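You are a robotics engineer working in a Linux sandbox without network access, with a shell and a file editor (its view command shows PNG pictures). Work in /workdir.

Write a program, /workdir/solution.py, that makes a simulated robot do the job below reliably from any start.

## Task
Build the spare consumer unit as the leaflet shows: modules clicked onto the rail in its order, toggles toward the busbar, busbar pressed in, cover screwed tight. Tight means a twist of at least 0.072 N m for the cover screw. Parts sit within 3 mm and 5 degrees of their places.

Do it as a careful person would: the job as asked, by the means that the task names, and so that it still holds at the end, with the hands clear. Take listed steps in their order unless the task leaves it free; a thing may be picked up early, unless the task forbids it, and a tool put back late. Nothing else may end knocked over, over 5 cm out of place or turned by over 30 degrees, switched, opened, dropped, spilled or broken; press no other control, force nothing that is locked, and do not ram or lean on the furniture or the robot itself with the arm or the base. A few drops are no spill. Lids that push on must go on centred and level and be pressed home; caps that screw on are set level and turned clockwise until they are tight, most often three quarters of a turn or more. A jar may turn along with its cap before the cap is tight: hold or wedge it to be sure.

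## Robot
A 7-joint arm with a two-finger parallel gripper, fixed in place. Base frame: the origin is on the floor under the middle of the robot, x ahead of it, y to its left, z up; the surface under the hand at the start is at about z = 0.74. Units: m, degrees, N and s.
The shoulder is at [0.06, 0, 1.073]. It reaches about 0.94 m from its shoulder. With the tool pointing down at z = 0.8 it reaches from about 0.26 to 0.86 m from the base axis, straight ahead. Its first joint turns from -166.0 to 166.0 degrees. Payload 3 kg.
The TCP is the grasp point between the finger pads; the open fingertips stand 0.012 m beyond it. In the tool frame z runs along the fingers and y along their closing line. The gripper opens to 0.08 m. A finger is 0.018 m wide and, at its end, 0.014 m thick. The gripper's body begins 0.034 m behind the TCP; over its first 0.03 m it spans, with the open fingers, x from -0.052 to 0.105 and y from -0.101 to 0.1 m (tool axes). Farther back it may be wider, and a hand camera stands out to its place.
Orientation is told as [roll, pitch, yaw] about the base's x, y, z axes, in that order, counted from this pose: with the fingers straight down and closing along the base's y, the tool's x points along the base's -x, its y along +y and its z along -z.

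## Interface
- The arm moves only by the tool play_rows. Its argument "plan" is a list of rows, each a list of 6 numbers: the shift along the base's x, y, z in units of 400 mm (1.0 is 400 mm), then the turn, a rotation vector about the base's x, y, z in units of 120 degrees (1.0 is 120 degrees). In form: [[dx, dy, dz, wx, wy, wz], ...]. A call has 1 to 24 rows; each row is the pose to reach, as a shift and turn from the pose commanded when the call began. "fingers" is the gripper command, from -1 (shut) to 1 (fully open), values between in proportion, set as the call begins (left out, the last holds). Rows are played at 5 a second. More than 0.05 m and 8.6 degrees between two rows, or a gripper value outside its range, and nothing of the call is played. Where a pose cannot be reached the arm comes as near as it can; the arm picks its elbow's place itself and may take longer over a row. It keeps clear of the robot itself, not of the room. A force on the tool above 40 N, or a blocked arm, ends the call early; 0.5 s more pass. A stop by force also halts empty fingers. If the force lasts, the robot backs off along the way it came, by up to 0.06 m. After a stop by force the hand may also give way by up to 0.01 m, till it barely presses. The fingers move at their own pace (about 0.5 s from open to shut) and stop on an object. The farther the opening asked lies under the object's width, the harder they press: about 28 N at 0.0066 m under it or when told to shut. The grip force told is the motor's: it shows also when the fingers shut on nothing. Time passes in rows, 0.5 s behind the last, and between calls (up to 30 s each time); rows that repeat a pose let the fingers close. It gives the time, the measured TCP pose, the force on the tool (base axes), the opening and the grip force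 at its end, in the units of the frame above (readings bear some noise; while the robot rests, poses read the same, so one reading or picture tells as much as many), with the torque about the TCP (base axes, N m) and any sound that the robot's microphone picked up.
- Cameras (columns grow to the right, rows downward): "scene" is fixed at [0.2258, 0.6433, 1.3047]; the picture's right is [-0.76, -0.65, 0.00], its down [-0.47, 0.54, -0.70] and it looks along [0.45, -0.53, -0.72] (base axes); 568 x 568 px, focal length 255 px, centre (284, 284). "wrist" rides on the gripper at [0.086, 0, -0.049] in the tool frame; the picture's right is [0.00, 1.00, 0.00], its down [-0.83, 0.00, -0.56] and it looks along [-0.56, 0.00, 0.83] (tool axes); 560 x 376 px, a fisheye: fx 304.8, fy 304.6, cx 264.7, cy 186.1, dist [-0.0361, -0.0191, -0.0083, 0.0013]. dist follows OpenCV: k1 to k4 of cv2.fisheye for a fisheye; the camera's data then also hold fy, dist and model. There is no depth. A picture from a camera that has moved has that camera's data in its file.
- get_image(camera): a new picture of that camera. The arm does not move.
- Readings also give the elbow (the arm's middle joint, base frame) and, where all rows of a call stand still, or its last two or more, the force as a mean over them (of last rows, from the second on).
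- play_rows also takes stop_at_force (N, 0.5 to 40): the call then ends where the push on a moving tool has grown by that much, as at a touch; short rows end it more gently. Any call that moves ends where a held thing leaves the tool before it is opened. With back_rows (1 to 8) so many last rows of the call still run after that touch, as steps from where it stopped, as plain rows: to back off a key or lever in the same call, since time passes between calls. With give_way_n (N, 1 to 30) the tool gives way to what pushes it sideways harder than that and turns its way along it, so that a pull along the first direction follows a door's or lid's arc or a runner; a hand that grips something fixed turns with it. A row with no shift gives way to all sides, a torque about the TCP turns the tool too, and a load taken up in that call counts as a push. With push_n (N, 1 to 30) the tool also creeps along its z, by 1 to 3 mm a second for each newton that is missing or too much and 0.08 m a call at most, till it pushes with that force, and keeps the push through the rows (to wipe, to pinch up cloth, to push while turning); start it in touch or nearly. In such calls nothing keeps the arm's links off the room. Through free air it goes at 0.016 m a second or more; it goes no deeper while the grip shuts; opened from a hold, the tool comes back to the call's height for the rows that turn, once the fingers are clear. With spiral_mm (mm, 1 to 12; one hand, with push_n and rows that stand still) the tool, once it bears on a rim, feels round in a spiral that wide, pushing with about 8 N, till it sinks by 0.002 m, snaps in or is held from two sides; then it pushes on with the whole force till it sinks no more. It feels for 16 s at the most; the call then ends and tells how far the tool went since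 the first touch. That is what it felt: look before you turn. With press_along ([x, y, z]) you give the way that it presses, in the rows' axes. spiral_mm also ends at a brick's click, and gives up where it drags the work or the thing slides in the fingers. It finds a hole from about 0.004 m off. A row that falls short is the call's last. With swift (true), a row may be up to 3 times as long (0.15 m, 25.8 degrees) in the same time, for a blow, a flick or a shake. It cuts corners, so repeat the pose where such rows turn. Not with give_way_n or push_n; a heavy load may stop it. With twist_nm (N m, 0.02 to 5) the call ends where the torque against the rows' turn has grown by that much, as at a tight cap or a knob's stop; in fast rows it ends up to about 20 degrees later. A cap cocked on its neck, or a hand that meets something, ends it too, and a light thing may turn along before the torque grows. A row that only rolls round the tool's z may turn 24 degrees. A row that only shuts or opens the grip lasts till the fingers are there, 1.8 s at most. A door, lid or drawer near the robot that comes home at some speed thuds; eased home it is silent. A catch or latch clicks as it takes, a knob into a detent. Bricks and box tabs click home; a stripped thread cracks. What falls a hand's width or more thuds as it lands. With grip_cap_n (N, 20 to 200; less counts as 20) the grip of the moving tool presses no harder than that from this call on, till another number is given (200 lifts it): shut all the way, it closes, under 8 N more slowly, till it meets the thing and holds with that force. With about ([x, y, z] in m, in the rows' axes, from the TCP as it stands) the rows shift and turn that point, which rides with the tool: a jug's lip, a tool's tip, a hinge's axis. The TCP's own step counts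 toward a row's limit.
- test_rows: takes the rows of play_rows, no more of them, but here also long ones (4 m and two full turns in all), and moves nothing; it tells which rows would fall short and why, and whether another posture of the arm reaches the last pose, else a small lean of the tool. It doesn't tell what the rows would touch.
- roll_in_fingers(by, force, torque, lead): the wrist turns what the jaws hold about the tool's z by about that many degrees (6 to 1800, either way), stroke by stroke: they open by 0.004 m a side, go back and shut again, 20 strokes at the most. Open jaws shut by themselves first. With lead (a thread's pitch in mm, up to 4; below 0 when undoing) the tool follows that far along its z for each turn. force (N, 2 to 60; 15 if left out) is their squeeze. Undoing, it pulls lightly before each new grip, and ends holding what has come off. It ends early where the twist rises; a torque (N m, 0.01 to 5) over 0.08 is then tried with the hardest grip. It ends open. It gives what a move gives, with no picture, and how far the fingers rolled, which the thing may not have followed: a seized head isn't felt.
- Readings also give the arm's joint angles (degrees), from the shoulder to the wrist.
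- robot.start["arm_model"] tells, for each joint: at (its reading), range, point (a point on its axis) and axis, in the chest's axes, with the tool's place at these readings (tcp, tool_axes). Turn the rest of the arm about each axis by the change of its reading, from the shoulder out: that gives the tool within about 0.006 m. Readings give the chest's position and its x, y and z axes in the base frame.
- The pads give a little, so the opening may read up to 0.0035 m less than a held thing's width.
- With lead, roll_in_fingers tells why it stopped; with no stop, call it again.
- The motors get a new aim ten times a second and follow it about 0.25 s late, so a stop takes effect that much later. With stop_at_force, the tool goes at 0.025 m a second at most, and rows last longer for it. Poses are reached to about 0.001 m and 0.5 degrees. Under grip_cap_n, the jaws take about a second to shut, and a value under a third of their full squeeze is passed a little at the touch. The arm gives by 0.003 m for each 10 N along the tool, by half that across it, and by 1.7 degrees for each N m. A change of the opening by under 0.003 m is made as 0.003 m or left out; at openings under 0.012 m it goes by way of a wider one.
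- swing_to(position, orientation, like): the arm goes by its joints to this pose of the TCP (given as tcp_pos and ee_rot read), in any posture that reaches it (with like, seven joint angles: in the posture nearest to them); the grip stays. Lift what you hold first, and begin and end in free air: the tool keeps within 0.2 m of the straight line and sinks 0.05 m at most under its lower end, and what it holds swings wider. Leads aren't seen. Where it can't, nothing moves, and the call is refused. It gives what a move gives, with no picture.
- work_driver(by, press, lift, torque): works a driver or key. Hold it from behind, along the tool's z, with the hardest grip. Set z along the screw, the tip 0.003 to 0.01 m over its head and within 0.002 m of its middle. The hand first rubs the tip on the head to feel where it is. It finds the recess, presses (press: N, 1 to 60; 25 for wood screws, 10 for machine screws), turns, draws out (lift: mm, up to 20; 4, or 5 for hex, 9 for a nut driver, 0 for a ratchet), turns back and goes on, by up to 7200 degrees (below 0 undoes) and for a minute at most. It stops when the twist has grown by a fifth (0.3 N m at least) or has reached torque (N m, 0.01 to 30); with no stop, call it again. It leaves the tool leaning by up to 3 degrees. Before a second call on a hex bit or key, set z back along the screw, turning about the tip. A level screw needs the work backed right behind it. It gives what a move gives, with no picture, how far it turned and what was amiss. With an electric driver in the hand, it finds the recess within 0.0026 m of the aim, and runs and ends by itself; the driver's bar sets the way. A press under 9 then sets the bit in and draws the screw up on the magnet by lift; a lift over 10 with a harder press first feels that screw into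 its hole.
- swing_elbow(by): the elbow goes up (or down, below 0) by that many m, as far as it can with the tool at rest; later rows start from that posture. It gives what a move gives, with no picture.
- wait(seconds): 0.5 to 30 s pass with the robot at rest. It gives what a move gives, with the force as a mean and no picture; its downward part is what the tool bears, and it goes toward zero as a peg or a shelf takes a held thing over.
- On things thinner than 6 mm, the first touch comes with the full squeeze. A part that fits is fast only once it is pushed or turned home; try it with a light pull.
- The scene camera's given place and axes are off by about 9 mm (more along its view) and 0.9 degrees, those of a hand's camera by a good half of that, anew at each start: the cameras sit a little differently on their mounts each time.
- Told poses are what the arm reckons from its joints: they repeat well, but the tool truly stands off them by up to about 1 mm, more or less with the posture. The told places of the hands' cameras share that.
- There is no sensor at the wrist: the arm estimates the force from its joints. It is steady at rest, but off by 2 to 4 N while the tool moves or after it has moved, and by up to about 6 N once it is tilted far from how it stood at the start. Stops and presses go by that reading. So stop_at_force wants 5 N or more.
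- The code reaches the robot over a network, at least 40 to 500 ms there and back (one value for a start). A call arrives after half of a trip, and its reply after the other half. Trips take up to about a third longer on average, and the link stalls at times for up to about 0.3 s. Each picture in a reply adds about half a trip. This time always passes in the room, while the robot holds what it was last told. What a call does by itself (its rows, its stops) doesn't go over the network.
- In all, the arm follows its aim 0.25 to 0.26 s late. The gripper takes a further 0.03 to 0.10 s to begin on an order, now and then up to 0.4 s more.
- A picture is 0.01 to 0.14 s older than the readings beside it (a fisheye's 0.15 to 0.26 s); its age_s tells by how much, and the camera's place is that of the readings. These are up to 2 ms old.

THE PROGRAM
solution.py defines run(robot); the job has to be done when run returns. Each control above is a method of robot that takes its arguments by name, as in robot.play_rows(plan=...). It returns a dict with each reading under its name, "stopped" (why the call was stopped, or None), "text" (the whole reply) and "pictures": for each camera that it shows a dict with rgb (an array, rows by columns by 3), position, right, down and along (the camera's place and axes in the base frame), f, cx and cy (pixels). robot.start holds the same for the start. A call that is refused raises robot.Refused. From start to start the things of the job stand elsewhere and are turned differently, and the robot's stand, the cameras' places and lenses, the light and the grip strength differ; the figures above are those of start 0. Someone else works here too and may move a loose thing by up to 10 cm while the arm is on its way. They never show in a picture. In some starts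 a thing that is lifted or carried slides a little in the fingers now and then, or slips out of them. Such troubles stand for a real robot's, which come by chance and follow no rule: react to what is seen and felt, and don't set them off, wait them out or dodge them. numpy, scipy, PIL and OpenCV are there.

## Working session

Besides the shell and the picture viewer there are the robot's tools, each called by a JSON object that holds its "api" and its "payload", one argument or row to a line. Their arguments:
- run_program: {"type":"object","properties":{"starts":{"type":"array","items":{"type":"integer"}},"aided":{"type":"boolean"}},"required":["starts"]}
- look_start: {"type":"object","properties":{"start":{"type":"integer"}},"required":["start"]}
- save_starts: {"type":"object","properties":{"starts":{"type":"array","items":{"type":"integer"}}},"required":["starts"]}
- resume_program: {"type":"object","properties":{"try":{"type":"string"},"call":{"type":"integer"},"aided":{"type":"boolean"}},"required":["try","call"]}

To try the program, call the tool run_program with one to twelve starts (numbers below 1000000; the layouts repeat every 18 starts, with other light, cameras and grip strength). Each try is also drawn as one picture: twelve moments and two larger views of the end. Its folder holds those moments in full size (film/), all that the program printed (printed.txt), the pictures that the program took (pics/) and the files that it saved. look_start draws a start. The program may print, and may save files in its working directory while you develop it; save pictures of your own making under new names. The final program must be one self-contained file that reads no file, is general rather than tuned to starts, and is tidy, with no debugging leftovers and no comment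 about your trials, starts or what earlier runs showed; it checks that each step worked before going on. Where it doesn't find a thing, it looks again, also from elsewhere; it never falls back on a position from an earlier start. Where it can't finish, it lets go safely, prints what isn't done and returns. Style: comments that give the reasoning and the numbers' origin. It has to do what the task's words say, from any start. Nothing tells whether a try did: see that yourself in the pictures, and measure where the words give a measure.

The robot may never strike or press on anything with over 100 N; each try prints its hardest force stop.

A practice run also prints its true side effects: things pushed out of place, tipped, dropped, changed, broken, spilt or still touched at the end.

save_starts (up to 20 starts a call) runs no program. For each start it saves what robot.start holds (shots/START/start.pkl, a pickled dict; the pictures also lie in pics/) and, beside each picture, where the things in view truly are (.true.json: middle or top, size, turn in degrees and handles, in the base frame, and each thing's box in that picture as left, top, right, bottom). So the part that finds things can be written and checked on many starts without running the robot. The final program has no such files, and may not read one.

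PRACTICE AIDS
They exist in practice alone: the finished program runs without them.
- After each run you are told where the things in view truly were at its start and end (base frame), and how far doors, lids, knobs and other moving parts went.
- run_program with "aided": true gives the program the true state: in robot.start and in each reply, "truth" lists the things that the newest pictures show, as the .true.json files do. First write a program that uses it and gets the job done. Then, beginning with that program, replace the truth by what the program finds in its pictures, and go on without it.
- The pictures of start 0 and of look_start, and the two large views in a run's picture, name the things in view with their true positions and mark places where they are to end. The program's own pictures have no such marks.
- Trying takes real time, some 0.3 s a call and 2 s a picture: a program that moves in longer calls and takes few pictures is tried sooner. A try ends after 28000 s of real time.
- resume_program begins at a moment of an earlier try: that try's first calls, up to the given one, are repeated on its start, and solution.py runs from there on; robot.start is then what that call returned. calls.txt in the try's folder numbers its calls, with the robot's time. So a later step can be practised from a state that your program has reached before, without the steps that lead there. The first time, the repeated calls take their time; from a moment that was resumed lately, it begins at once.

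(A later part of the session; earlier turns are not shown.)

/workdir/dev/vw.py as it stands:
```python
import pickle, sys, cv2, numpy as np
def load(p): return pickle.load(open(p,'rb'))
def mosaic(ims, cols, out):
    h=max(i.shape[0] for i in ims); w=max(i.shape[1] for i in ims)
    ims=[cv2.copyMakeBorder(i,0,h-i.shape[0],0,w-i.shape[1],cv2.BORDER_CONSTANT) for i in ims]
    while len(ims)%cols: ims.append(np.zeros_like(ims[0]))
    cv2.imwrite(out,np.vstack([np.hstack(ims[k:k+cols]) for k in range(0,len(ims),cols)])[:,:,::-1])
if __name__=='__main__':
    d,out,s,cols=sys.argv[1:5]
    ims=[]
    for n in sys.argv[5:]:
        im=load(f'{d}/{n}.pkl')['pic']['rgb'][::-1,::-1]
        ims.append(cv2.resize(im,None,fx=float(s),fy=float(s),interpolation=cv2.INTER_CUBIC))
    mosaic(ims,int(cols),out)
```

```bash
cd /workdir; cat src/g_hand.py
```

```text
# ---------------------------------------------------------------------------- taking and putting

TOUCH = 6        # N; the force reading drifts by up to 4 N while the arm moves
# How far a held thing may be off in the tool's frame: the pads centre it and square it up.
HELD = np.array([0.004, 0.0003, 0.004, 0.01, 0.1, 0.01])


def spots(reach_x, reach_y, step):
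    """Offsets that fill an ellipse, from its middle outward."""
    offsets = grid(max(reach_x, reach_y), step)[:, :2]
    sizes = np.hypot(*(offsets / (reach_x, reach_y)).T)
    return offsets[np.argsort(sizes, kind="stable")[:np.sum(sizes <= 1)]]


def squared_up(in_hand, planned):
    """A part's pose in the tool's frame once the pads have centred it and turned its faces
    parallel to them, which leaves only its shifts along them and its turn between them."""
    error = in_hand @ inverse(planned)
    return shift(error[0, 3], 0, error[2, 3]) @ turn(Y, np.degrees(rotation_between(planned, in_hand)[1])) @ planned


class Hand:
    """Takes parts, carries them and puts them down."""

    def __init__(self, bench):
        self.bench, self.arm = bench, bench.arm
        self.move, self.seen = None, None

    def tool_for(self, where):
        """The tool's pose that puts the held part there."""
        return where @ inverse(self.bench.in_hand)

    @property
    def held_pose(self):
        return self.arm.pose @ self.bench.in_hand

    def holds(self):
        """The pads give by up to 3.5 mm, also round a screw's shank."""
        grip = self.move.grip
        least = 1.5 * MM if grip.rough else grip.width - 3.5 * MM
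        return least < self.arm.opening < grip.width + 2 * MM and self.arm.reply["finger_force"] > 5

    def check_hold(self):
        if not self.holds():
            raise Trouble(f"the {self.bench.held.name} is not in the fingers")

    def feel(self, goal, force=TOUCH, step=0.003):
        """Goes toward a pose until the tool touches something; tells whether it did. The force
        reading may stop it in free air, so a stop counts only if 2 mm more won't move it."""
        arm, touched = self.arm, False
        way = unit(goal[:3, 3] - arm.aim[:3, 3])
        for _ in range(6):
            stopped = arm.play(arm.line(arm.aim, goal, step), stop_at_force=force)
            arm.aim = here = arm.pose
            if stopped:
                arm.play([pose(2 * MM * way) @ here] * 2)
                touched = (arm.pose - here)[:3, 3] @ way < 0.8 * MM
                arm.play([arm.pose])
            if self.bench.held:
                self.check_hold()
            if touched or not stopped or (goal - arm.pose)[:3, 3] @ way < 0:
                break
        return touched

    def rise(self, height):
        self.arm.move(shift(z=height) @ self.arm.aim, step=0.015)

    def fetch(self, part, park=False):
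        """Ends with the part in a grip in which it can be mounted, or with park, leaves it on
        a free place instead."""
        bench, mover, views = self.bench, part, None
        for _ in range(20):
            views = views or bench.locate(mover)
            anchor = bench.frame if part is bench.driver else bench.base.pose
            goals = [] if park else part.spun(anchor @ part.place)
            move = next_move(self.arm.joints, part, goals, bench.things(), bench.frame)
            if move.part is not mover:
                mover, views = move.part, None
            elif self.take(move, views):
                if move.final:
                    part.place = inverse(anchor) @ move.goal
                    return
                self.put(move.goal)
                if park and mover is part:
                    return
                mover, views = part, None
        raise Trouble(f"the {part.name} can't be brought into a good grip")

    def take(self, move, views):
        """Takes the part, unless a last look from just above shows that the plan is stale."""
        bench, arm, part, grip = self.bench, self.arm, move.part, move.grip
        part.pose, self.move = move.start, move
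        arm.grip(grip.width + 2 * grip.room)
        try:
            bench.travel(shift(z=0.05) @ part.pose @ grip.tool)
        except NoWay:
            part.failures[id(grip)] += 3
            return False
        if not bench.measure(part, views + [bench.snap()]):
            raise Trouble(f"the {part.name} has moved")
        moved, degrees = part.middle - carry(move.start, part.shape.middle), gap(part.pose, move.start)[1]
        if np.linalg.norm(moved) > 3 * MM or degrees > (10 if part.shape is SCREW else 4) and not grip.rough:
            return False
        if grip.rough:  # there is no room to go anywhere else
            part.pose = move.start
        self.lower_to(part, grip)
        if part.home is None:
            part.home = part.pose
        arm.grip(0)
        if not self.holds():
            raise Trouble(f"the fingers missed the {part.name}")
        bench.held, bench.in_hand = part, squared_up(inverse(arm.pose) @ part.pose, inverse(grip.tool))
        if not part.shape.round:
            self.seen = self.sighting(bench.in_hand)
            if self.seen is None:
                self.let_go()
                raise Trouble(f"the {part.name} isn't in the fingers as planned")
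        self.rise(0.03)
        self.check_hold()
        return True

    def lower_to(self, part, grip):
        """Brings the open fingers down round a part. The pictures tell heights only to 1.5 mm,
        so fingers that are to come nearer to the ground than that feel for it."""
        bench, arm, tool = self.bench, self.arm, part.pose @ grip.tool
        spare = Relief(bench.things(part), bench.frame).clearance(tool, fingers(arm.opening), 0)[0]
        arm.move(shift(z=0.035) @ tool)
        near = spare < 1.5 * MM
        if self.feel(shift(z=0.005 * near) @ tool, TOUCH + 1, 0.005) \
                or near and self.feel(shift(z=-0.004) @ tool, TOUCH + 1, 0.0015):
            higher = arm.pose[2, 3] + min(spare, MM) - tool[2, 3]
            if higher > 3 * MM:
                raise Trouble(f"the fingers met something on their way to the {part.name}")
            if near:
                part.pose = shift(z=higher) @ part.pose
            tool = shift(z=higher) @ tool
        arm.settle(tool)

    def sighting(self, guess, view=None):
        """The held part's pose in the tool's frame as a picture shows it, or None."""
        bench = self.bench
        view, others, tool = view or bench.snap(), bench.things(), self.arm.pose
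        fits = []
        for tilt in (0, 0, -6, 6, -14, 14, -25, 25):
            trial = bench.held.placed(tool @ turn(Y, tilt) @ guess)
            if fits:  # it isn't where it was
                slide(trial, [view], others, grid(0.012, 0.001, tool[:3, 0], tool[:3, 2]))
            share = fit([trial], [view], others, (8, 6, 4, 3, 2, 2), HELD, tool[:3, :3])
            fits.append((share, inverse(tool) @ trial.pose))
            if fits[0][0] > 0.5:
                break
        merit, seen = max(fits, key=lambda f: f[0])
        self.merit = merit
        return seen if merit > 0.3 else None

    def inspect(self):
        """Looks whether the part has slid in the fingers, and gives the view. From so near, a fit
        is off by up to 2 mm along the line of sight, but by the same each time: its change counts."""
        bench = self.bench
        self.check_hold()
        view = bench.snap()
        if bench.held.shape.round:
            return view
        seen = self.sighting(self.seen, view)
        if seen is None:
            raise Trouble(f"it is unclear how the {bench.held.name} sits in the fingers")
        corners = np.array(list(itertools.product(*zip(bench.held.shape.low, bench.held.shape.high))))
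        self.slid = np.linalg.norm(carry(seen, corners) - carry(self.seen, corners), axis=1).mean()
        if self.slid > 1.5 * MM:
            bench.in_hand, self.seen = seen @ inverse(self.seen) @ bench.in_hand, seen
        return view

    def press(self, most):
        """Presses straight down from a touch until something snaps, then eases off. The arm
        springs sideways under load, so the aim gives way to the side force that this makes."""
        arm = self.arm
        snaps, zero = arm.heard["snap"], arm.force
        for depth in [4, 2.5] + [1.5] * 10:
            aside = np.clip((arm.force - zero)[:2], -5, 5) * 0.2 * MM
            arm.play([shift(*aside, -depth * MM) @ arm.aim] * 2)
            if arm.heard["snap"] > snaps or arm.force[2] > most:
                break
        arm.play([arm.pose] * 2)
        return arm.heard["snap"] > snaps

    def touch(self, point, yaw):
        """Feels for a point from above with the shut fingers; gives how much higher it is."""
        tool = tool_pose(point + FINGERTIP * Z, yaw)
        self.arm.grip(0)
        self.bench.travel(shift(z=0.015) @ tool)
        self.feel(shift(z=-0.008) @ tool, step=0.002)
        return self.arm.pose[2, 3] - tool[2, 3]

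    def poke(self, point, yaw, most):
        """Presses on a point from above with the shut fingers."""
        if self.touch(point, yaw) > -5 * MM:
            self.press(most)
        self.rise(0.02)

    def let_go(self):
        part = self.bench.held
        part.pose = self.held_pose
        self.arm.grip(self.move.grip.width + 2 * self.move.grip.room)
        self.bench.held = None
        self.rise(0.05)

    def put(self, where, inspect=True):
        """Sets the held part down on a free place."""
        self.bench.travel(shift(z=0.03) @ self.tool_for(where))
        if inspect:
            self.inspect()
        tool = self.tool_for(where)
        self.arm.move(shift(z=0.028) @ tool)
        self.feel(shift(z=-0.005) @ tool)
        self.let_go()

    def free(self):
        """After trouble: ends with empty fingers well above the bench. A part that is still
        held is set down; one that has slipped out is looked for."""
        bench, arm, move = self.bench, self.arm, self.move
        arm.play([arm.pose] * 2)
        arm.aim = arm.pose
        if move:
            move.part.failures[id(move.grip)] += 1
        if bench.held and self.holds():
            planner = Planner(arm.joints, bench.held, bench.things(), bench.frame)
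            places = [move.start] + planner.free_places()
            try:
                self.put(places[planner.costs(places, [move.grip]).argmin()], inspect=False)
            except Trouble:
                arm.aim = arm.pose
                if bench.held and self.holds():
                    self.feel(shift(z=bench.frame[2, 3] + BENCH - arm.pose[2, 3]) @ arm.pose, step=0.005)
                    self.let_go()
        lost, last_seen = bench.held, bench.held and bench.held.placed(self.held_pose).middle
        bench.held = self.move = None
        if arm.opening > 2 * MM and arm.reply["finger_force"] > 5:  # they have shut on something unplanned
            arm.grip(arm.opening + 0.008)
        if bench.frame is not None:
            arm.play(arm.line(arm.aim, shift(z=max(0, bench.frame[2, 3] + 0.14 - arm.aim[2, 3])) @ arm.aim, 0.015))
            arm.aim = arm.pose
        if lost:
            bench.search(lost, last_seen)
```

```bash
cd /workdir; cat src/i_job.py src/j_run.py
```

```text
# ---------------------------------------------------------------------------- the job

TRIES = 6


class Job:
    """The leaflet's steps."""

    def __init__(self, hand):
        self.hand, self.bench, self.arm = hand, hand.bench, hand.arm
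        self.driver, self.miscount = Screwdriver(hand), 0

    def tool(self, x=0.0, y=0.0, z=0.0):
        """The tool's pose that holds the part so many mm off its place."""
        return self.hand.tool_for(self.bench.base.pose @ pose(np.array([x, y, z]) * MM) @ self.bench.held.place)

    def height(self):
        """How many mm over its place the held part is."""
        return (self.arm.pose[2, 3] - self.tool()[2, 3]) / MM

    def hover(self, *offset):
        """Carries the part over its place, and looks how it sits and where the unit is."""
        self.bench.travel(self.tool(*offset))
        self.bench.align(self.hand.inspect())

    def leave(self):
        """Lets go of a part that is in its place."""
        part = self.bench.held
        self.hand.let_go()
        part.pose, part.mounted = self.bench.base.pose @ part.place, True

    def attempt(self, step, *arguments):
        """Tries a step until it has worked; after trouble the hand is freed and looks anew."""
        for count in range(1, TRIES + 1):
            try:
                if count > 1:
                    self.recover()
                return step(*arguments)
            except Trouble:
                if count == TRIES:
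                    raise

    def recover(self):
        """Ends with empty fingers, well above the bench."""
        hand, arm = self.hand, self.arm
        if self.driver.in_use and hand.holds():
            arm.aim = arm.pose
            self.driver.withdraw(0.025)
            self.driver.put_back()
        self.driver.in_use = False
        hand.free()

    def rescue(self, screw, coming):
        """A screw that lies where the coming parts would keep the hand out is moved first."""
        hand, bench = self.hand, self.bench

        def cost(things):
            planner = Planner(self.arm.joints, screw, things, bench.frame)
            regular = planner.costs(screw.spun(screw.pose)).min()
            pinch = regular > 4 and planner.pinch()
            return min(regular, pinch.cost) if pinch else regular

        for _ in range(3):
            if screw.pose is None:
                return
            fixed = [thing for thing in bench.things() if not isinstance(thing, Part) or thing.mounted]
            later = cost(fixed + [part.placed(bench.base.pose @ part.place) for part in coming])
            if later < 4 or later < cost(bench.things(screw)):
                return
            hand.fetch(screw, park=True)

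    def mount_module(self, module):
        hand, bench, arm = self.hand, self.bench, self.arm
        hand.fetch(module)
        # Brushing a neighbour pops it off the rail. So where there is room the module comes down
        # 3 mm beside it, closes up just above the rail's end stops, and tries from the far side inward.
        later = bench.modules[bench.modules.index(module) + 1:]
        beside, first = (3, 0.4) if not later else (0, 0) if later[0].mounted else (3, 1)
        self.hover(0, beside, 80)
        arm.move(self.tool(0, beside, 78))
        if hand.feel(self.tool(0, beside, 14), step=0.005):
            raise Trouble(f"the {module.name} met something on its way to the rail")
        for x, y in ((0, 0), (0, -0.6), (-1, 0), (1, 0), (0, -1.2), (0, 0.8), (-1, -0.8), (1, -0.8), (-2, 0), (2, 0)):
            arm.settle(self.tool(x + 0.5, first + y, 13))
            hand.feel(self.tool(x + 0.5, first + y, -3), step=0.002)
            if self.height() < 3.5 and hand.press(30):
                return self.leave()
        raise Trouble(f"the {module.name} doesn't click onto the rail")

    def check_catches(self):
        """Counts by ear whether all that has clicked still holds. A module that has popped off
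        is pressed on again; one that has left its place counts as loose again."""
        bench = self.bench

        def mounted():
            return [part for part in (*bench.modules, bench.busbar) if part.mounted]

        def missing():
            return len(mounted()) - self.arm.catches - self.miscount

        if missing() > 0 and not bench.busbar.mounted:
            views = [bench.look(bench.base.middle, 0.24, bench.heading + yaw, 62) for yaw in (-30, 40)]
            bench.align(views[-1])
            for module in mounted():
                trial = module.placed(module.pose)
                merit = fit([trial], views, bench.things(module), (6, 4, 3, 2, 1.5))
                metres, degrees = gap(trial.pose, module.pose)
                if metres > 3.5 * MM or degrees > 5 or merit * colour_match(trial, views, bench.things(module)) < 0.15:
                    module.pose, module.mounted = trial.pose, False
        for module in reversed(bench.modules):
            if module.mounted and missing() > 0:
                # Clear of the toggle; the shut fingers are 18 mm wide along the rail.
                self.hand.poke(carry(module.pose, (0.009, 0, 0.068)), bench.heading + 90, 24)
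        self.miscount += missing()

    def mount_busbar(self):
        hand, bench, arm, busbar = self.hand, self.bench, self.arm, self.bench.busbar
        hand.fetch(busbar)
        self.hover(0, 0, 42)
        if hand.feel(self.tool(0, 0, 13), step=0.004):
            raise Trouble("the busbar met something on its way to the modules")
        # The prongs have 0.7 mm to spare in the modules' slot, and are 8.8 mm long.
        for x in (0, -0.8, 0.8, -1.6, 1.6, -2.4, 2.4, -3.2, 3.2):
            arm.settle(self.tool(x, 0, 12))
            hand.feel(self.tool(x, 0, -2), step=0.002)
            if self.height() < 6:
                break
        else:
            raise Trouble("the busbar's prongs don't find their slot")
        snaps = arm.heard["snap"]
        self.leave()
        hand.poke(carry(busbar.pose, (0, 0, 0.0258)), bench.heading, 35)
        if arm.heard["snap"] == snaps:
            busbar.mounted = False
            raise Trouble("the busbar doesn't snap in")

    def mount_cover(self):
        hand, bench, arm = self.hand, self.bench, self.arm
        # The cover in the hand will hide the base.
        bench.align(bench.look(bench.base.middle, 0.25, bench.heading + 45, 75))
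        hand.fetch(bench.cover)
        bench.travel(self.tool(0, 0, 58))
        hand.inspect()
        arm.move(self.tool(0, 0, 56))
        hand.feel(self.tool(0, 0, 10), step=0.004)
        for x, y in spots(2, 2, 0.7):
            arm.settle(self.tool(x, y, max(9, self.height() + 2)))
            hand.feel(self.tool(x, y, -4), step=0.002)
            if self.height() < 3:
                hand.press(15)
                return self.leave()
        raise Trouble("the cover doesn't go on")

    def peck(self, about, reach, lift):
        """Pecks with the held screw round a spot (mm off its place) till it sinks in; gives where.
        Held by a corner of the fingers, it would be turned aside if it were dragged."""
        hand, arm, level = self.hand, self.arm, self.height()
        # The pads centre it, so it is the less sure along them.
        along = bearing(np.cross(self.tool()[:3, 1] @ self.bench.base.pose[:3, :3], Z))
        for spot in spots(*reach):
            x, y = about + carry(turn(Z, along), (*spot, 0))[:2]
            over, down = (self.tool(x, y, level + z) for z in (lift, -1.6))
            arm.play([shift(z=over[2, 3] - arm.aim[2, 3]) @ arm.aim] * 2 + [over] * 3 + [down] * 2)
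            hand.check_hold()
            if self.height() < level - 0.8:
                hand.feel(self.tool(x, y, -4), step=0.002)
                if self.height() < level - 2:
                    return np.array([x, y])
        raise Trouble("the screw doesn't find its hole")

    def insert(self, screw):
        """The cover's hole leaves a screw 0.5 mm, and the post's under it less."""
        hand, arm = self.hand, self.arm
        hand.fetch(screw)
        self.hover(0, 0, 50)
        arm.move(self.tool(7, 0, 13), step=0.02)
        hand.feel(self.tool(7, 0, 0), step=0.002)
        level = self.height()  # with its tip on the cover: 5 as planned
        if not 2.5 < level < 9:
            raise Trouble("the screw doesn't sit in the fingers as planned")
        spot = self.peck(np.zeros(2), (3.6, 1.5, 0.7), 2.5)
        if self.height() > level - 4.7:  # it stands on the post's rim, 3 mm down
            self.peck(spot, (2.1, 1.1, 0.5), 1.5)
        hand.rise(0.5 * MM)
        self.leave()

    def set_screw(self, screw):
        """Stands a screw in its hole, and looks that it does. It drops until its thread meets
        the post's, with the head's top 8.5 mm over the cover; tight, that is 4 mm."""
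        bench = self.bench
        if not screw.mounted:
            self.insert(screw)
        hole = carry(bench.base.pose, (0, screw.place[1, 3], PLATE))
        merit, where, _ = bench.examine(hole + 0.005 * Z)
        if merit > screw.least_merit and where[2, 2] > 0.99 and where[2, 3] - hole[2] < 0.011:
            screw.pose = pose(hole + np.clip(where[2, 3] - hole[2], 0.004, 0.0085) * Z)
        else:
            screw.mounted = False
            screw.pose = where
            raise Trouble("the screw doesn't stand in its hole")

    def tighten(self, screw):
        if not self.driver.in_use:
            if self.bench.driver.home is not None:  # a go that failed may have upset the screw
                self.attempt(self.set_screw, screw)
            self.driver.take()
        self.driver.tighten(screw)

    def return_driver(self):
        """Puts the driver back, and looks that it lies where it lay."""
        for _ in range(3):
            if self.driver.in_use:
                self.driver.put_back()
            self.bench.locate(self.bench.driver)
            if self.driver.is_home():
                return
            self.driver.take()
        raise Trouble("the screwdriver doesn't stay in its place")

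    def build(self):
        bench = self.bench
        self.attempt(bench.get_to_know)
        for screw in bench.screws:
            self.attempt(self.rescue, screw, bench.modules)
        for _ in range(2 * len(bench.modules)):
            loose = [module for module in bench.modules if not module.mounted]
            if loose:
                self.attempt(self.mount_module, loose[0])
                self.attempt(self.check_catches)
        if not all(module.mounted for module in bench.modules):
            raise Trouble("the modules don't stay on the rail")
        self.attempt(self.mount_busbar)
        self.attempt(self.check_catches)
        for screw in bench.screws:
            self.attempt(self.rescue, screw, [bench.cover])
        self.attempt(self.mount_cover)
        for step, screw in itertools.product((self.set_screw, self.tighten), bench.screws):
            self.attempt(step, screw)
        self.attempt(self.return_driver)

    def give_up(self):
        """Lets go in the usual way if that works, and else on whatever is under the hand."""
        for way in (self.recover, self.hand.free):
            try:
                return way()
            except Trouble:
                self.arm.aim = self.arm.pose

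    def undone(self):
        bench = self.bench
        parts = (*bench.modules, bench.busbar, bench.cover, *bench.screws)
        return [f"{part.name} not mounted" for part in parts if not part.mounted] \
            + [f"{screw.name} not tight" for screw in bench.screws if screw.mounted and not screw.tight] \
            + ["screwdriver not put back"] * (bench.driver.home is not None and not self.driver.is_home())


def run(robot):
    job = Job(Hand(Bench(Arm(robot))))
    try:
        job.build()
    except Exception as error:  # whatever it was, the hand must not be left holding a part
        print(f"Gave up: {error}.")
        job.give_up()
    undone = job.undone()
    print("Not done: " + ", ".join(undone) + "." if undone else "The unit is built and both screws are tight.")
```

```bash
cd /workdir; cat src/h_driver.py; cat dev/hooks.py; cat dev/off.py; cat lg o build.sh
```

```text
# ---------------------------------------------------------------------------- the screwdriver

LEAD = 0.8 * MM    # of the M5 thread
STROKE = 270       # degrees: the most of the cross's quarter turns that the last joint has room for
RECESS = 2.8 * MM  # how far the tip sinks into a screw's head


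def find_tip(view, guess):
    """The driver's tip in the tool's frame, at the guess's length: where a dark rod with a
    round end stands out from the white cover. Gives (merit, tip); a true one has over 0.2."""
    angles = np.radians(np.r_[np.arange(-90, 91, 15), [-90, 90] * 4])
    outward = np.stack([np.cos(angles), np.sin(angles), 0 * angles], 1) * MM
    back = np.r_[[4.5] * 13, np.repeat((8, 12, 16, 20), 2)][:, None] * MM * Z
    tips = guess + grid(0.012, 0.0003)
    inside, outside = (np.log(view.sample(view.rgb, view.project(carry(view.tool, tips[:, None] - back + r * outward)))
                              .mean(-1) + 4) for r in (1.8, 3.8))
    merit = (outside - inside).mean(1)
    return merit.max(), tips[merit.argmax()]


class Screwdriver:
    """Takes the driver, stands it in line with the tool and works it stroke by stroke."""

    def __init__(self, hand):
        self.hand, self.bench, self.arm = hand, hand.bench, hand.arm
        self.part, self.in_use = self.bench.driver, False

    @property
    def tip(self):
        """In the tool's frame."""
        return self.bench.in_hand[:3, 3]

    @property
    def level(self):
        return self.bench.base.pose[2, 3] + PLATE

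    def hold(self, tip):
        """Notes where the tip is; from there the driver runs through the TCP."""
        self.bench.in_hand = pose(tip) @ turn(Y, np.degrees(np.arctan2(tip[0], tip[2]))) @ turn(X, 180)

    def pivot(self, tip, axis):
        """Swings the driver about a point for its tip until it lies along an axis. The tool
        keeps its orientation, so the round handle turns between the pads, which takes 2 N."""
        arm, start, length = self.arm, self.hand.held_pose[:3, 2], np.linalg.norm(self.tip)
        stopped = arm.play([pose(tip + length * unit(start + (axis - start) * part), arm.aim[:3, :3])
                            for part in (*np.linspace(0, 1, 21), 1, 1)])
        arm.aim = arm.pose
        self.hold(carry(inverse(arm.pose), tip))
        self.hand.check_hold()
        if stopped:
            raise Trouble("the driver doesn't swing between the fingers")

    def take(self):
        """The driver lies flat and can't be taken from behind. So it is taken aslant, and its
        shank is then pushed upright against the end of the screws' block."""
        hand, bench, arm = self.hand, self.bench, self.arm
        hand.fetch(self.part)
        self.in_use, tool = True, hand.tool_for(bench.frame @ self.part.place)
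        bench.travel(shift(z=0.04) @ tool)
        if hand.feel(tool, step=0.005):
            raise Trouble("the driver met something on its way to the block")
        arm.move(tool)
        self.pivot(bench.at(*CORNER), Z)
        arm.move(pose(0.01 * bench.frame[:3, 1] + 0.05 * Z) @ arm.aim, step=0.02)

    def put_back(self):
        """Stands the tip on its old place, or as near as there is room, and swings the handle down."""
        hand, bench, part, grip = self.hand, self.bench, self.part, self.hand.move.grip
        planner, home = Planner(self.arm.joints, part, bench.things(), bench.frame), part.placed(part.home)
        places = [nudged(home.pose, np.r_[x, y, 0, 0, 0, angle], home.middle)
                  for x, y in spots(0.03, 0.03, 0.01) for angle in (0, -0.2, 0.2)] + planner.free_places()
        places = [spun for place in places for spun in part.spun(place)]
        away = [np.linalg.norm(carry(place, DRIVER.skin) - carry(home.pose, DRIVER.skin), axis=1).mean() for place in places]
        costs = planner.costs(places, [grip])[:, 0] + 200 * np.array(away)
        place = places[np.where(planner.relief.clearance(places, DRIVER.skin, 2) > -3 * MM, costs, np.inf).argmin()]
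        tool = pose(place[:3, 3], (place @ grip.tool)[:3, :3]) @ pose(-self.tip)
        bench.travel(shift(z=0.025) @ tool)
        hand.feel(shift(z=-0.025) @ tool, step=0.003)
        tip = hand.held_pose[:3, 3]
        self.pivot(tip, unit(carry(place, np.linalg.norm(self.tip) * Z) + 0.004 * Z - tip))
        hand.feel(shift(z=-0.008) @ self.arm.aim, step=0.002)
        self.in_use = False
        hand.let_go()
        part.pose = place

    def is_home(self):
        """The task allows 5 cm and 30 degrees; this allows 4 cm and 25."""
        part, home = self.part, self.part.placed(self.part.home)
        return part.pose is not None and self.bench.held is not part \
            and np.linalg.norm(part.middle - home.middle) < 0.04 and part.pose[:3, 2] @ home.pose[:3, 2] > 0.91

    def tool(self, screw, height, x=0.0, y=0.0):
        """The tool's pose at the start of a stroke, with the tip at a height over the cover
        and off the screw by x and y. The last joint is then half a stroke from its middle."""
        tip = carry(self.bench.base.pose, (x, screw.place[1, 3] + y, 0)) * (1, 1, 0) + (self.level + height) * Z
        roll = self.arm.joints.limits[6].mean() - STROKE / 2
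        return tool_pose(tip, bearing(tip - self.arm.joints.points[0]) - roll) @ pose(-self.tip)

    def height(self):
        """How high over the cover the tip is."""
        return self.hand.held_pose[2, 3] - self.level

    def gauge(self, screw):
        """Measures on the bare cover beside a screw where the tip is: its length by touch and
        the rest in a picture, which also shows where the unit stands."""
        hand, bench, arm = self.hand, self.bench, self.arm
        spot = (-0.042, -0.008 * np.sign(screw.place[1, 3]))
        bench.travel(self.tool(screw, 0.025, *spot))
        if not hand.feel(self.tool(screw, -0.012, *spot), step=0.002):
            raise Trouble("the driver's tip doesn't meet the cover")
        self.hold(self.tip + self.height() * Z)
        arm.move(self.tool(screw, 0.008, *spot))
        view = bench.snap()
        merit, tip = find_tip(view, self.tip * Z)
        if merit < 0.15 or tip[2] > 0.19:  # beyond that, the pads leave the handle
            raise Trouble("the driver has slid in the fingers")
        self.hold(tip)
        bench.align(view)
        hand.rise(0.012)

    def land(self, screw, x=0.0, y=0.0):
        """Sets the tip down on the screw; tells whether it is in the recess. Until their
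        crosses line up it stands 1.3 mm higher than the recess's floor."""
        arm, floor = self.arm, screw.pose[2, 3] - RECESS - self.level
        over = self.tool(screw, floor + RECESS + 0.005, x, y)
        arm.move(pose((*over[:2, 3], max(over[2, 3], arm.aim[2, 3])), over[:3, :3]), over, step=0.02)
        miss = carry(over, self.tip) - carry(arm.pose, self.tip)
        touched = self.hand.feel(pose(miss - (RECESS + 0.009) * Z) @ arm.pose, step=0.002)
        return touched and abs(self.height() - floor) < 2.1 * MM

    def roll(self, angles, **options):
        """Presses on with about 6 N and turns clockwise about the tip, following the thread."""
        arm = self.arm
        start = pose((*arm.aim[:2, 3], arm.pose[2, 3] - 0.0025), arm.aim[:3, :3])
        stopped = arm.play([start @ pose(self.tip) @ turn(Z, angle) @ pose(angle / 360 * LEAD * Z - self.tip)
                            for angle in angles], **options)
        self.hand.check_hold()
        return stopped

    def withdraw(self, height):
        """A tip that still bears on the recess's flanks sticks in it and would lift the unit,
        so it first turns back, by less than the play between them."""
        arm = self.arm
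        arm.play([arm.aim @ pose(self.tip) @ turn(Z, -10) @ pose(-self.tip)])
        arm.aim = arm.pose
        arm.move(shift(z=height) @ arm.aim, step=0.003)

    def snug(self):
        """A stroke in steps, with the twist read at rest; tells whether it has risen. The task asks
        for 0.072 N m and single readings scatter by as much, so two in a row must be far above that."""
        twists = [self.arm.reply["ft_torque"][2]] * 2
        for _ in range(STROKE // 8):
            self.roll([8])
            twists.append(self.arm.reply["ft_torque"][2])
            grown = np.array(twists[-2:]) - np.median(twists[:-2])
            if grown.min() > 0.18 and grown.mean() > 0.27 or grown[-1] > 0.6:
                return True
        return False

    def tighten(self, screw):
        """Nine strokes bring the head down on the cover, where the tip is 1 mm over it."""
        hand, arm = self.hand, self.arm
        self.gauge(screw)
        slowly = False
        for _ in range(16):
            if not self.land(screw):  # the driver may have slid in the fingers
                hand.rise(0.015)
                self.gauge(screw)
                if not any(self.land(screw, *spot * MM) for spot in spots(2.5, 2.5, 1.7)):
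                    raise Trouble("the driver doesn't find the screw's recess")
            self.roll([0, 0])
            if slowly or screw.pose[2, 3] - self.level < RECESS + 2 * MM:
                slowly, screw.tight = False, self.snug() and self.height() < 2.5 * MM
            else:
                slowly = bool(self.roll(np.linspace(0, STROKE, 24), twist_nm=0.4))
            screw.pose = shift(z=self.level + self.height() + RECESS - screw.pose[2, 3]) @ screw.pose
            self.withdraw(0.008)
            if screw.tight:
                return hand.rise(0.02)
            back = arm.reply["joint angles"][6] - arm.joints.limits[6].mean() + STROKE / 2
            arm.play([arm.aim @ turn(Z, -angle) for angle in np.linspace(0, back, 16)[1:]])
        raise Trouble("the screw doesn't get tight")


# ---- development hooks
import pickle, time
_count = [0]
_B = [None]
def _saving_snap(self):
    _B[0] = self
    r = self.arm.listen(self.arm.robot.get_image(camera="wrist")); picture = r["pictures"]["wrist"]
    if r.get('heard'): log('heard in get_image', r['heard'])
    _count[0] += 1
    p = {k: v for k, v in picture.items() if k != 'rgb'}
    p['jpg'] = cv2.imencode('.jpg', np.asarray(picture['rgb']), [cv2.IMWRITE_JPEG_QUALITY, 98, cv2.IMWRITE_JPEG_SAMPLING_FACTOR, cv2.IMWRITE_JPEG_SAMPLING_FACTOR_444])[1]
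    pickle.dump(dict(pic=p, tool=self.arm.pose, opening=self.arm.opening, mount=self.mount.error, white=self.mount.white, base=self.base.pose,
                     clock=self.arm.reply['clock'], leaflet=self.leaflet.pose, board=self.board.pose,
                     held=self.held and (self.loose + self.screws).index(self.held), in_hand=self.in_hand,
                     things=[(t.name, t.pose, t.mounted) for t in self.loose + self.screws]), open(f'v{_count[0]:03d}.pkl', 'wb'))
    view = View(picture, self.arm.pose, self.arm.opening, self.mount); view.number = _count[0]
    return view
Bench.snap = _saving_snap
_logf = open('log.txt', 'w')
def log(*a):
    b = _B[0]
    print(f"[{b.arm.reply['clock']:.0f}s v{_count[0]}]" if b else '', *a, file=_logf, flush=True)
def tell(p, shape=None):
    if p is None: return 'none'
    l = inverse(_B[0].frame) @ p; m = (carry(l, shape.middle) if shape else l[:3, 3]) * 1000
    return f"({m[0]:.1f},{m[1]:.1f},{m[2]:.1f}) up{np.round(l[2,:3],2).tolist()} yaw{bearing(l[:3,0] if abs(l[2,0])<.7 else l[:3,1]):.1f}"
def telltool(p):
    t = inverse(_B[0].frame) @ p
    return f"({t[0,3]*1e3:.1f},{t[1,3]*1e3:.1f},{t[2,3]*1e3:.1f}) y{wrap(tool_yaw(t)):.0f} p{np.degrees(np.arcsin(t[2,0])):.0f}"
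def wrapf(owner, name, after):
    f = getattr(owner, name) if owner else globals()[name]
    def g(*a, **k):
        try: r = f(*a, **k)
        except Trouble as e:
            log(name, 'TROUBLE', e); raise
        after(r, *a, **k); return r
    setattr(owner, name, g) if owner else globals().__setitem__(name, g)
def _mv(m, *a):
    log('move', m.part.name, tell(m.start, m.part.shape), telltool(m.start @ m.grip.tool), '->', tell(m.goal, m.part.shape), telltool(m.goal @ m.grip.tool), f'w{m.grip.width*1e3:.0f} cost {m.cost:.1f}', 'FINAL' * m.final)
wrapf(None, 'next_move', _mv)
wrapf(None, 'find', lambda r, t, *a: log('find', t.name, round(r[0], 2), tell(r[1], t.shape)))
_measure = measure
def measure(t, views, *a):
    r = _measure(t, views, *a)
    if len(views) <= 2 and (len(views) == 2 or r < 0.3): log('  measure', t.name, len(views), round(r, 2), tell(t.pose, t.shape))
    return r
wrapf(Bench, 'review', lambda r, *a: r and log('gone', [t.name for t in r]))
wrapf(Hand, 'take', lambda r, h, *a: log('take', r, 'w', h.arm.opening))
wrapf(Hand, 'feel', lambda r, h, *a, **k: log('  feel', r, tell(h.held_pose) if h.bench.held else telltool(h.arm.pose), 'F', h.arm.force))
_inspect = Hand.inspect
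def _ins(h, *a, **k):
    old = h.bench.in_hand
    try: return _inspect(h, *a, **k)
    finally:
        d = h.bench.in_hand @ inverse(old)
        log('inspect', round(getattr(h, 'merit', 0), 2), 'slid', round(getattr(h,'slid',0)*1e3,1), np.round(d[:3, 3] * 1e3, 1), np.round(np.degrees(rotation_between(old, h.bench.in_hand)), 1))
Hand.inspect = _ins
def _play(r, arm, *a, **k):
    extra = [l for l in arm.reply['text'].split('\n') if not l.startswith(('clock','tcp_pos','ee_rot','force:','ft_torque','gripper_width','finger_force','joint','elbow','chest','mean force')) and 'as much as was asked' not in l and not l.startswith('stops so far')]
    if extra: log('    !', ' / '.join(extra)[:300], 'F', arm.force, 'w', arm.opening, 'q', arm.reply['joint angles'] if 'snap' not in extra[0] else '')
wrapf(Arm, 'play', _play)
wrapf(Arm, 'lift_elbow', _play)
wrapf(Arm, 'move', lambda *a, **k: None)
wrapf(Hand, 'sighting', lambda r, h, *g: r is not None and log('  sighting', round(h.merit, 2), np.round((r @ inverse(h.bench.in_hand))[:3, 3] * 1e3, 1), np.round(np.degrees(rotation_between(h.bench.in_hand, r)), 1)))
wrapf(Hand, 'press', lambda r, h, *a: log('  press', r, tell(h.held_pose) if h.bench.held else telltool(h.arm.pose), 'F', h.arm.force))
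def resume(robot, run, n):
    """state of an earlier try at its picture n"""
    start = robot.start
    robot.start = {**pickle.load(open(f"/workdir/shots/{int(run.split('start')[1]) % 18}/start.pkl", 'rb'))}
    arm = Arm(robot); b = Bench(arm); robot.start = start; arm._note(start); arm.aim = arm.pose
    d = pickle.load(open(f'/workdir/runs/{run}/v{n:03d}.pkl', 'rb'))
    b.mount.error = d['mount']; b.mount.white = d['white']; b.base.pose = d['base']; b.board.pose = d.get('board', d['base']); b.leaflet.pose = d['leaflet']
    for t, (nm, p, m) in zip(b.loose + b.screws, d['things']): t.pose, t.mounted = p, m
    _B[0] = b
    return arm, b, Hand(b)
def _reaches(self, goals):
    try: t = self.robot.test_rows(plan=self._rows(goals))["text"]
    except self.robot.Refused as e: t = 'refused ' + str(e)
    if 'every row is in reach' not in t: log('    test', telltool(goals[-1]), t[:200].replace('\n', ' / '), np.round(self.reply['joint angles']).tolist())
    return 'every row is in reach' in t
Arm.reaches = _reaches
wrapf(Hand, 'free', lambda *a: log('freed'))
wrapf(Bench, 'travel', lambda r, b, *a: (abs(b.arm.reply['joint angles'][4]) > 90 or abs(b.arm.reply['joint angles'][2]) > 60) and log('    posture', np.round(b.arm.reply['joint angles']).tolist()))
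for _n in ('mount_module', 'mount_busbar', 'mount_cover', 'set_screw'): wrapf(Job, _n, lambda r, j, *a, n=_n: log('DONE', n, *[t.name for t in a], 'catches', j.arm.catches))
for _n in ('rescue', 'check_catches'): wrapf(Job, _n, lambda *a: None)
wrapf(CloseUps, 'screw', lambda r, c: log('  screw', len(c.views), round(r[0], 2), tell(r[1], SCREW)))
wrapf(Bench, 'align', lambda r, b, v: log('  align', tell(b.base.pose)))
wrapf(Hand, 'touch', lambda r, *a: log('  touch', round(r * 1e3, 1)))
wrapf(Hand, 'lower_to', lambda r, h, p, g: log('  lowered', tell(p.pose, p.shape), telltool(h.arm.pose)))
_height = Job.height
def _h(j):
    r = _height(j)
    if j.bench.held.shape is SCREW: log('    tip', (carry(inverse(j.bench.base.pose) @ j.hand.held_pose, (0, 0, -.018)) * 1e3).round(1), j.arm.force, j.arm.opening)
    return r
Job.height = _h
wrapf(None, 'find_tip', lambda r, *a: log('  tip', round(r[0], 2), (r[1] * 1e3).round(1)))
wrapf(Screwdriver, 'land', lambda r, s, screw, *a: log('  land', r, 'expected', round((screw.pose[2,3]-s.level-RECESS) * 1e3, 2), 'is', round(s.height() * 1e3, 2), (np.array(a)*1e3).round(1)))
def _roll(r, s, angles, **k):
    if angles[-1]: log('    roll', round(angles[-1]), r, 'h', round(s.height() * 1e3, 2), 'T', s.arm.reply['ft_torque'][2], 'F', s.arm.force[2], 'w', s.arm.opening, 'q7', s.arm.reply['joint angles'][6], 'lag', round(wrap(tool_yaw(s.arm.pose) - tool_yaw(s.arm.aim)), 1))
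wrapf(Screwdriver, 'roll', _roll)
for _n in ('take', 'put_back', 'tighten', 'pivot'): wrapf(Screwdriver, _n, lambda r, s, *a, n=_n: log('DONE driver', n, s.arm.opening, telltool(s.arm.pose)))
wrapf(Screwdriver, 'gauge', lambda *a: None)
wrapf(Screwdriver, 'withdraw', lambda *a: None)
wrapf(Job, 'recover', lambda *a: None)
wrapf(Job, 'return_driver', lambda r, j: log('DONE return', tell(j.bench.driver.pose, DRIVER), 'home', tell(j.bench.driver.home, DRIVER)))
import traceback
_build = Job.build
def _b(j):
    try: _build(j)
    except Exception:
        log(traceback.format_exc()); raise
    finally: print('clock', round(j.arm.reply['clock']), 'cpu', round(time.process_time()), 'heard', dict(j.arm.heard))
Job.build = _b
wrapf(Job, 'peck', lambda r, j, *a: log('  peck', r.round(1), a[1]))
wrapf(Job, 'insert', lambda *a: None)
"""offline access to the library and to saved views"""
import glob, pickle, sys, time
exec(''.join(open(f).read() for f in sorted(glob.glob('/workdir/src/[a-z]_*.py'))))
from vw import mosaic
def loadv(path, mount=None):
    d = pickle.load(open(path, 'rb')); p = dict(d['pic']); p['rgb'] = cv2.imdecode(p['jpg'], 1)
    if mount is None: mount = Mount(); mount.error = d['mount']
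    v = View(p, d['tool'], d['opening'], mount); v.d = d; v.raw = p['rgb']; return v
def draw(v, things, sc=1.5, others=(), crop=None, color=(255,0,255)):
    im = cv2.resize(v.raw, None, fx=sc, fy=sc, interpolation=cv2.INTER_CUBIC); U=[]
    for t in things:
        if t.pose is None: continue
        uv = v.outline(t, [o for o in (*others,*things) if o is not t and o.pose is not None])[1]; U.append(uv)
        for u in (uv+.5)*sc-.5: cv2.circle(im,(int(u[0]*16),int(u[1]*16)),9,color,-1,cv2.LINE_AA,4)
    if crop and U and len(U:=np.vstack(U)):
        a=np.maximum(U.min(0)-crop,0)*sc; b=(U.max(0)+crop)*sc; im=im[int(a[1]):int(b[1]),int(a[0]):int(b[0])]
    return np.ascontiguousarray(im[::-1, ::-1])

def loadrun(k, first=-17, last=None):
    fs = sorted(glob.glob(f'/workdir/data/{k}/v*.pkl'))
    d = pickle.load(open(fs[-1], 'rb')); m = Mount(); m.error = d['mount']
    return [loadv(f, m) for f in fs[first:last]], d['base']

def setwhite(views, B):
    base = Thing('base', BASE, B); w = []
    for v in views:
        px, pa = v.faces(base, ()); w.append(v.sample(v.rgb, v.project(px[pa == 'white'])))
    w = np.vstack(w); w = w[w.max(1) < 248]
    views[0].mount.white = np.median(w / w[:, 1:2], 0) * np.percentile(w[:, 1], 80)
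def tell(t, B):
    if t.pose is None: return 'none'
    l = inverse(B) @ t.pose; m = carry(l, t.shape.middle) * 1000
    return f"({m[0]:.1f},{m[1]:.1f},{m[2]:.1f}) up{np.round(l[2,:3],2).tolist()} yaw{bearing(l[:3,0] if abs(l[2,0])<.7 else l[:3,1]):.0f}"

S={n:module_shape(*a) for n,a in dict(red=(1,'red','black'),green=(1,'green','black'),blue=(1,'blue','black'),yellow=(1,'yellow','black'),main=(2,'white','red'),safety=(2,'grey','black'),blank=(1,'black',None)).items()}
S.update(cover=COVER,driver=DRIVER,busbar=BUSBAR,base=BASE,board=BOARD,leaflet=LEAFLET,screw=SCREW)
def loadworld(k):
    views,B=loadrun(k,-17,None); th,e,w=pickle.load(open(f'/workdir/data/things{k}.pkl','rb'))
    views[0].mount.error=e; views[0].mount.white=w
    return views,[Thing(n,S[n],p) for n,p in th],th[0][1]
def joints(k): return Joints(pickle.load(open(f'/workdir/shots/{k}/start.pkl','rb')))
def tellmove(m,B,shape):
    if m is None: return None
    def one(p):
        t=inverse(B)@p@m.grip.tool
        return f"{tell(Thing('',shape,p),B)} tool yaw {wrap(tool_yaw(t)):.0f} pitch {np.degrees(np.arcsin(t[2,0])):.0f}"
    return f"{one(m.start)} -> {one(m.goal)} w{m.grip.width*1000:.0f} {'FINAL' if m.final else ''}"

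class FakeArm:
    def __init__(s,k=0):
        s.robot=type('R',(),{})(); s.robot.start=pickle.load(open(f'/workdir/shots/{k}/start.pkl','rb'))
        s.joints=Joints(s.robot.start); s.pose=s.aim=read_pose(s.robot.start); s.opening=.08; s.reply=s.robot.start
def loadstate(run,n):
    """bench as it was at picture n of a run, and the picture"""
    k=int(run.split('start')[1])%18
    d=pickle.load(open(f'/workdir/runs/{run}/v{n:03d}.pkl','rb'))
    b=Bench(FakeArm(k)); b.mount.error=d['mount']; b.mount.white=d['white']; b.base.pose=d['base']; b.board.pose=d.get('board',d['base']); b.leaflet.pose=d['leaflet']
    for t,(nm,p,m) in zip(b.loose+b.screws,d['things']): t.pose,t.mounted=p,m
    b.in_hand=d['in_hand']; b.arm.pose=b.arm.aim=d['tool']; b.arm.opening=d['opening']
    if d['held'] is not None: b.held=(b.loose+b.screws)[d['held']]
    return b,loadv(f'/workdir/runs/{run}/v{n:03d}.pkl',b.mount)
#!/bin/bash
# lg RUN from to [exclude-regex]
grep -v -E "${4:-sighting|  measure}" /workdir/runs/$1/log.txt | sed 's/np.float64//g; s/ up\[-\?0.0, 0.99, 0.16\]//g; s/ up\[-\?0.0, -\?0.0, 1.0\]//g; s/cover screw/screw/; s/ (the readings are from after the stop); the commanded pose is now the measured one//' | awk -F'[[s]' -v a=$2 -v b=$3 '$2>=a && $2<=b' | cut -c1-${W:-170}
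#!/bin/bash
cd /workdir/dev; PYTHONPATH=/workdir/dev:$PYTHONPATH python3 "$@"
#!/bin/bash
cd /workdir; cat src/[a-z]_*.py "$@" > solution.py; python3 -c "import ast;ast.parse(open('solution.py').read())"
```

```bash
cd /workdir; grep -h -E "left the tool|leaves the tool|slipped|not in the fingers" runs/*/log.txt | cut -c1-110 | sed 's/\[[0-9]*s v[0-9]*\]//' | sort | uniq -c | sort -rn | head -20; echo; for r in runs/02[0-9]_* runs/03[0-9]_*; do grep -B3 -A1 -E "no longer|left|slip" $r/log.txt | head -0; done; grep -l "find " runs/*/log.txt | wc -l; ls dev | tr '\n' ' '
```

```text
      7  move TROUBLE stopped in row 4: the held thing left the tool; the commanded pose is now the measured
      7      ! stopped in row 4: the held thing left the tool; the commanded pose is now the measured one F 
      6  mount_module TROUBLE stopped in row 4: the held thing left the tool; the commanded pose is now the 
      5  take TROUBLE stopped in row 4: the held thing left the tool; the commanded pose is now the measured
      2  travel TROUBLE stopped in row 6: the held thing left the tool; the commanded pose is now the measur
      2  travel TROUBLE stopped in row 4: the held thing left the tool; the commanded pose is now the measur
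      2  move TROUBLE stopped in row 6: the held thing left the tool; the commanded pose is now the measured
      1  travel TROUBLE stopped in row 7: the held thing left the tool; the commanded pose is now the measur
      1  travel TROUBLE stopped in row 5: the held thing left the tool; the commanded pose is now the meas
      1  travel TROUBLE stopped in row 15: the held thing left the tool; the commanded pose is now the mea
      1  take TROUBLE stopped in row 6: the held thing left the tool; the commanded pose is now the measured
      1  take TROUBLE stopped in row 4: the held thing left the tool; the commanded pose is now the measur
      1  set_screw TROUBLE stopped in row 5: the held thing left the tool; the commanded pose is now the m
      1  set_screw TROUBLE stopped in row 4: the held thing left the tool; the commanded pose is now the m
      1  move TROUBLE stopped in row 7: the held thing left the tool; the commanded pose is now the measured
      1  move TROUBLE stopped in row 5: the held thing left the tool; the commanded pose is now the measur
      1  move TROUBLE stopped in row 4: the held thing left the tool; the commanded pose is now the measur
      1  move TROUBLE stopped in row 15: the held thing left the tool; the commanded pose is now the measu
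      1  mount_module TROUBLE stopped in row 7: the held thing left the tool; the commanded pose is now the 
      1  mount_module TROUBLE stopped in row 6: the held thing left the tool; the commanded pose is now the 

38
d1.py d2.py d3.py d4.py d5.py d6.py ed.py f1.py f2.py f3.py g1.py g2.py g3.py g4.py g5.py g6.py geo.py hooks.py i1.py k1.py k2.py k3.py l1.py m1.py m2.py off.py p1.py p2.py p3.py p4.py p5.py p6.py p7.py s1.py s2.py s3.py s4.py s5.py s6.py s7.py t1.py t10.py t11.py t2.py t3.py t4.py t5.py t6.py t7.py t8.py t9.py v1.py v2.py v3.py vw.py w1.py w2.py xlib.py 
```

```bash
cd /workdir; grep -h "    ! " runs/*/log.txt | sed 's/\[[0-9]*s v[0-9]*\]//; s/F \[.*//; s/[0-9.]\+/N/g' | cut -c1-130 | sort | uniq -c | sort -rn | head -24
```

```text
    108      ! stops so far: N, the hardest at N N 
    103      ! heard: snap 
     38      ! out of reach, approached as far as the arm can: row N 
     27      ! hardest press of base, trunk or arm so far: N N 
     18      ! the forearm leant on something, up to N N / hardest press of base, trunk or arm so far: N N 
     17      ! stopped in row N: the torque grew by the amount asked; the commanded pose is now the measured one 
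     17      ! heard: pop 
     14      ! stopped in row N: the held thing left the tool; the commanded pose is now the measured one 
      8      ! stopped in row N: the force on the tool passed its limit at N N (the readings are from after the stop); the commanded pose 
      8      ! heard: snap, pop 
      6      ! the forearm leant on something, up to N N / hardest press of base, trunk or arm so far: N N / stopped in row N: the arm was
      6      ! fingers rolled: N / strokes: N 
      5      ! out of reach, approached as far as the arm can: row N / hardest press of base, trunk or arm so far: N N 
      3      ! heard: thud / stopped in row N: the held thing left the tool; the commanded pose is now the measured one 
      2      ! stops so far: N, the hardest at N N / stopped in row N: the force on the tool passed its limit at N N (the readings are fro
      2      ! out of reach, approached as far as the arm can: row N (row N: joint N at its end (N is at the shoulder); short by N m and N
      2      ! heard: snap, snap 
      2      ! heard: pop, pop 
      1      ! turned: N / stopped: the bit has found no recess 
      1      ! turned: N 
      1      ! the forearm leant on something, up to N N 
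      1      ! heard: thud / stopped in row N: the force on the tool passed its limit at N N (the readings are from after the stop); the c
      1      ! heard: thud 
      1      ! heard: snap, snap, snap 
```

```bash
cd /workdir; for r in $(grep -l "held thing left" runs/*/log.txt); do echo "== $r"; grep -n -E "^\S+ \S+ (move [a-z].*->|take True)|! .*held thing left|find .*" $r | awk '/ move /{m=$0} /take True/{t=1} /held thing left/{print "  " substr(m,1,75); print "    " substr($0,1,70); want=1} / find /{if(want){print "      " substr($0,1,100); want=0}}' ; done 2>&1 | sed 's/np.float64//g; s/stopped in //' | cut -c1-120
```

```text
== runs/011_start6/log.txt
  57:[277s v44] move red breaker (15.2,190.1,37.6) up[0.0, 0.0, 1.0] yaw0.1 (
    61:[292s v46]     ! row 4: the held thing left the tool; th
== runs/012_start11/log.txt
  83:[299s v37] move safety switch (-12.8,293.0,17.7) up[0.0, -1.0, 0.0] yaw-
    88:[322s v39]     ! row 4: the held thing left the tool; th
      92:[341s v43] find safety switch 0.78 (-1.7,298.8,17.7) up[0.0, -1.0, 0.0] yaw-62.8
  94:[346s v44] move safety switch (-1.7,298.8,17.7) up[0.0, -1.0, 0.0] yaw-6
    98:[368s v46]     ! row 4: the held thing left the tool; th
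      102:[386s v50] find safety switch 0.78 (-2.6,301.0,17.7) up[0.0, -1.0, 0.0] yaw-61.3
== runs/017_start9/log.txt
  
    3:[626s v0]     ! row 3: the held thing left the tool; the 
== runs/018_start9/log.txt
  
    1:[439s v0]     ! row 2: the held thing left the tool; the 
== runs/030_start9/log.txt
  
    10:[434s v1]     ! row 19: the held thing left the tool; th
== runs/033_start18/log.txt
  197:[837s v69] move screwdriver (-113.2,-294.8,13.2) up[-0.0, 1.0, 0.05] ya
    202:[858s v70]     ! row 6: the held thing left the tool; t
      206:[878s v74] find screwdriver 0.32 (-125.5,-210.7,13.2) up[0.0, 1.0, 0.05] yaw-177.6
== runs/034_start41/log.txt
  266:[1145s v105] move cover screw (-201.8,-277.4,-1.6) up[0.0, 0.39, 0.92] 
    270:[1163s v106]     ! row 2: the held thing left the tool;
== runs/034_start44/log.txt
  76:[342s v45] move safety switch (-9.7,-480.0,25.9) up[-0.0, 0.0, 1.0] yaw0
    82:[359s v47]     ! heard: thud / row 6: the held thing lef
      86:[375s v51] find safety switch 0.68 (-34.6,-465.4,25.6) up[-0.0, -0.0, 1.0] yaw18.1
== runs/034_start45/log.txt
  42:[238s v39] move main switch (-19.2,-500.2,25.7) up[-0.0, 0.0, 1.0] yaw-2
    47:[254s v41]     ! row 4: the held thing left the tool; th
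      51:[273s v45] find main switch 0.69 (-16.9,-500.8,25.6) up[0.0, -0.0, 1.0] yaw-39.1
  53:[280s v46] move main switch (-16.9,-500.8,25.6) up[0.0, -0.0, 1.0] yaw-3
    59:[296s v48]     ! row 4: the held thing left the tool; th
      63:[312s v52] find main switch 0.7 (39.4,-471.2,5.7) up[0.0, -1.0, 0.0] yaw-46.6
  459:[1424s v145] move cover screw (-150.2,373.9,3.7) up[-0.0, 0.99, 0.16] y
    465:[1447s v146]     ! heard: thud / row 5: the held thing 
  484:[1538s v162] move cover screw (1.5,116.9,72.3) up[-0.0, -0.0, 1.0] yaw1
    488:[1552s v163]     ! row 4: the held thing left the tool;
      494:[1569s v167] find screwdriver 0.15 (158.9,11.4,43.8) up[-0.01, 0.97, 0.24] yaw40.8
== runs/034_start53/log.txt
  43:[236s v34] move yellow breaker (15.0,390.0,37.6) up[-0.0, 0.0, 1.0] yaw0
    62:[263s v36]     ! row 4: the held thing left the tool; th
      66:[282s v40] find yellow breaker 0.45 (15.2,389.5,37.6) up[0.0, -0.0, 1.0] yaw-0.7
  126:[503s v62] move red breaker (14.9,190.1,37.6) up[0.0, -0.0, 1.0] yaw0.0
    132:[521s v64]     ! heard: thud / row 7: the held thing le
      136:[539s v68] find red breaker 0.56 (12.6,144.1,37.6) up[0.0, 0.0, 1.0] yaw2.4
  223:[860s v88] move yellow breaker (-115.1,244.9,37.7) up[0.0, -0.0, 1.0] y
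    228:[873s v90]     ! row 4: the held thing left the tool; t
      232:[892s v94] find yellow breaker 0.57 (-113.9,245.1,37.7) up[-0.0, 0.0, 1.0] yaw0.7
  263:[1000s v103] move blank module (-115.1,340.1,34.0) up[-0.0, 0.0, 1.0] y
    269:[1020s v105]     ! row 15: the held thing left the tool
      273:[1038s v109] find blank module 0.73 (-18.6,156.0,31.0) up[0.47, 0.78, -0.42] yaw-138.8
```

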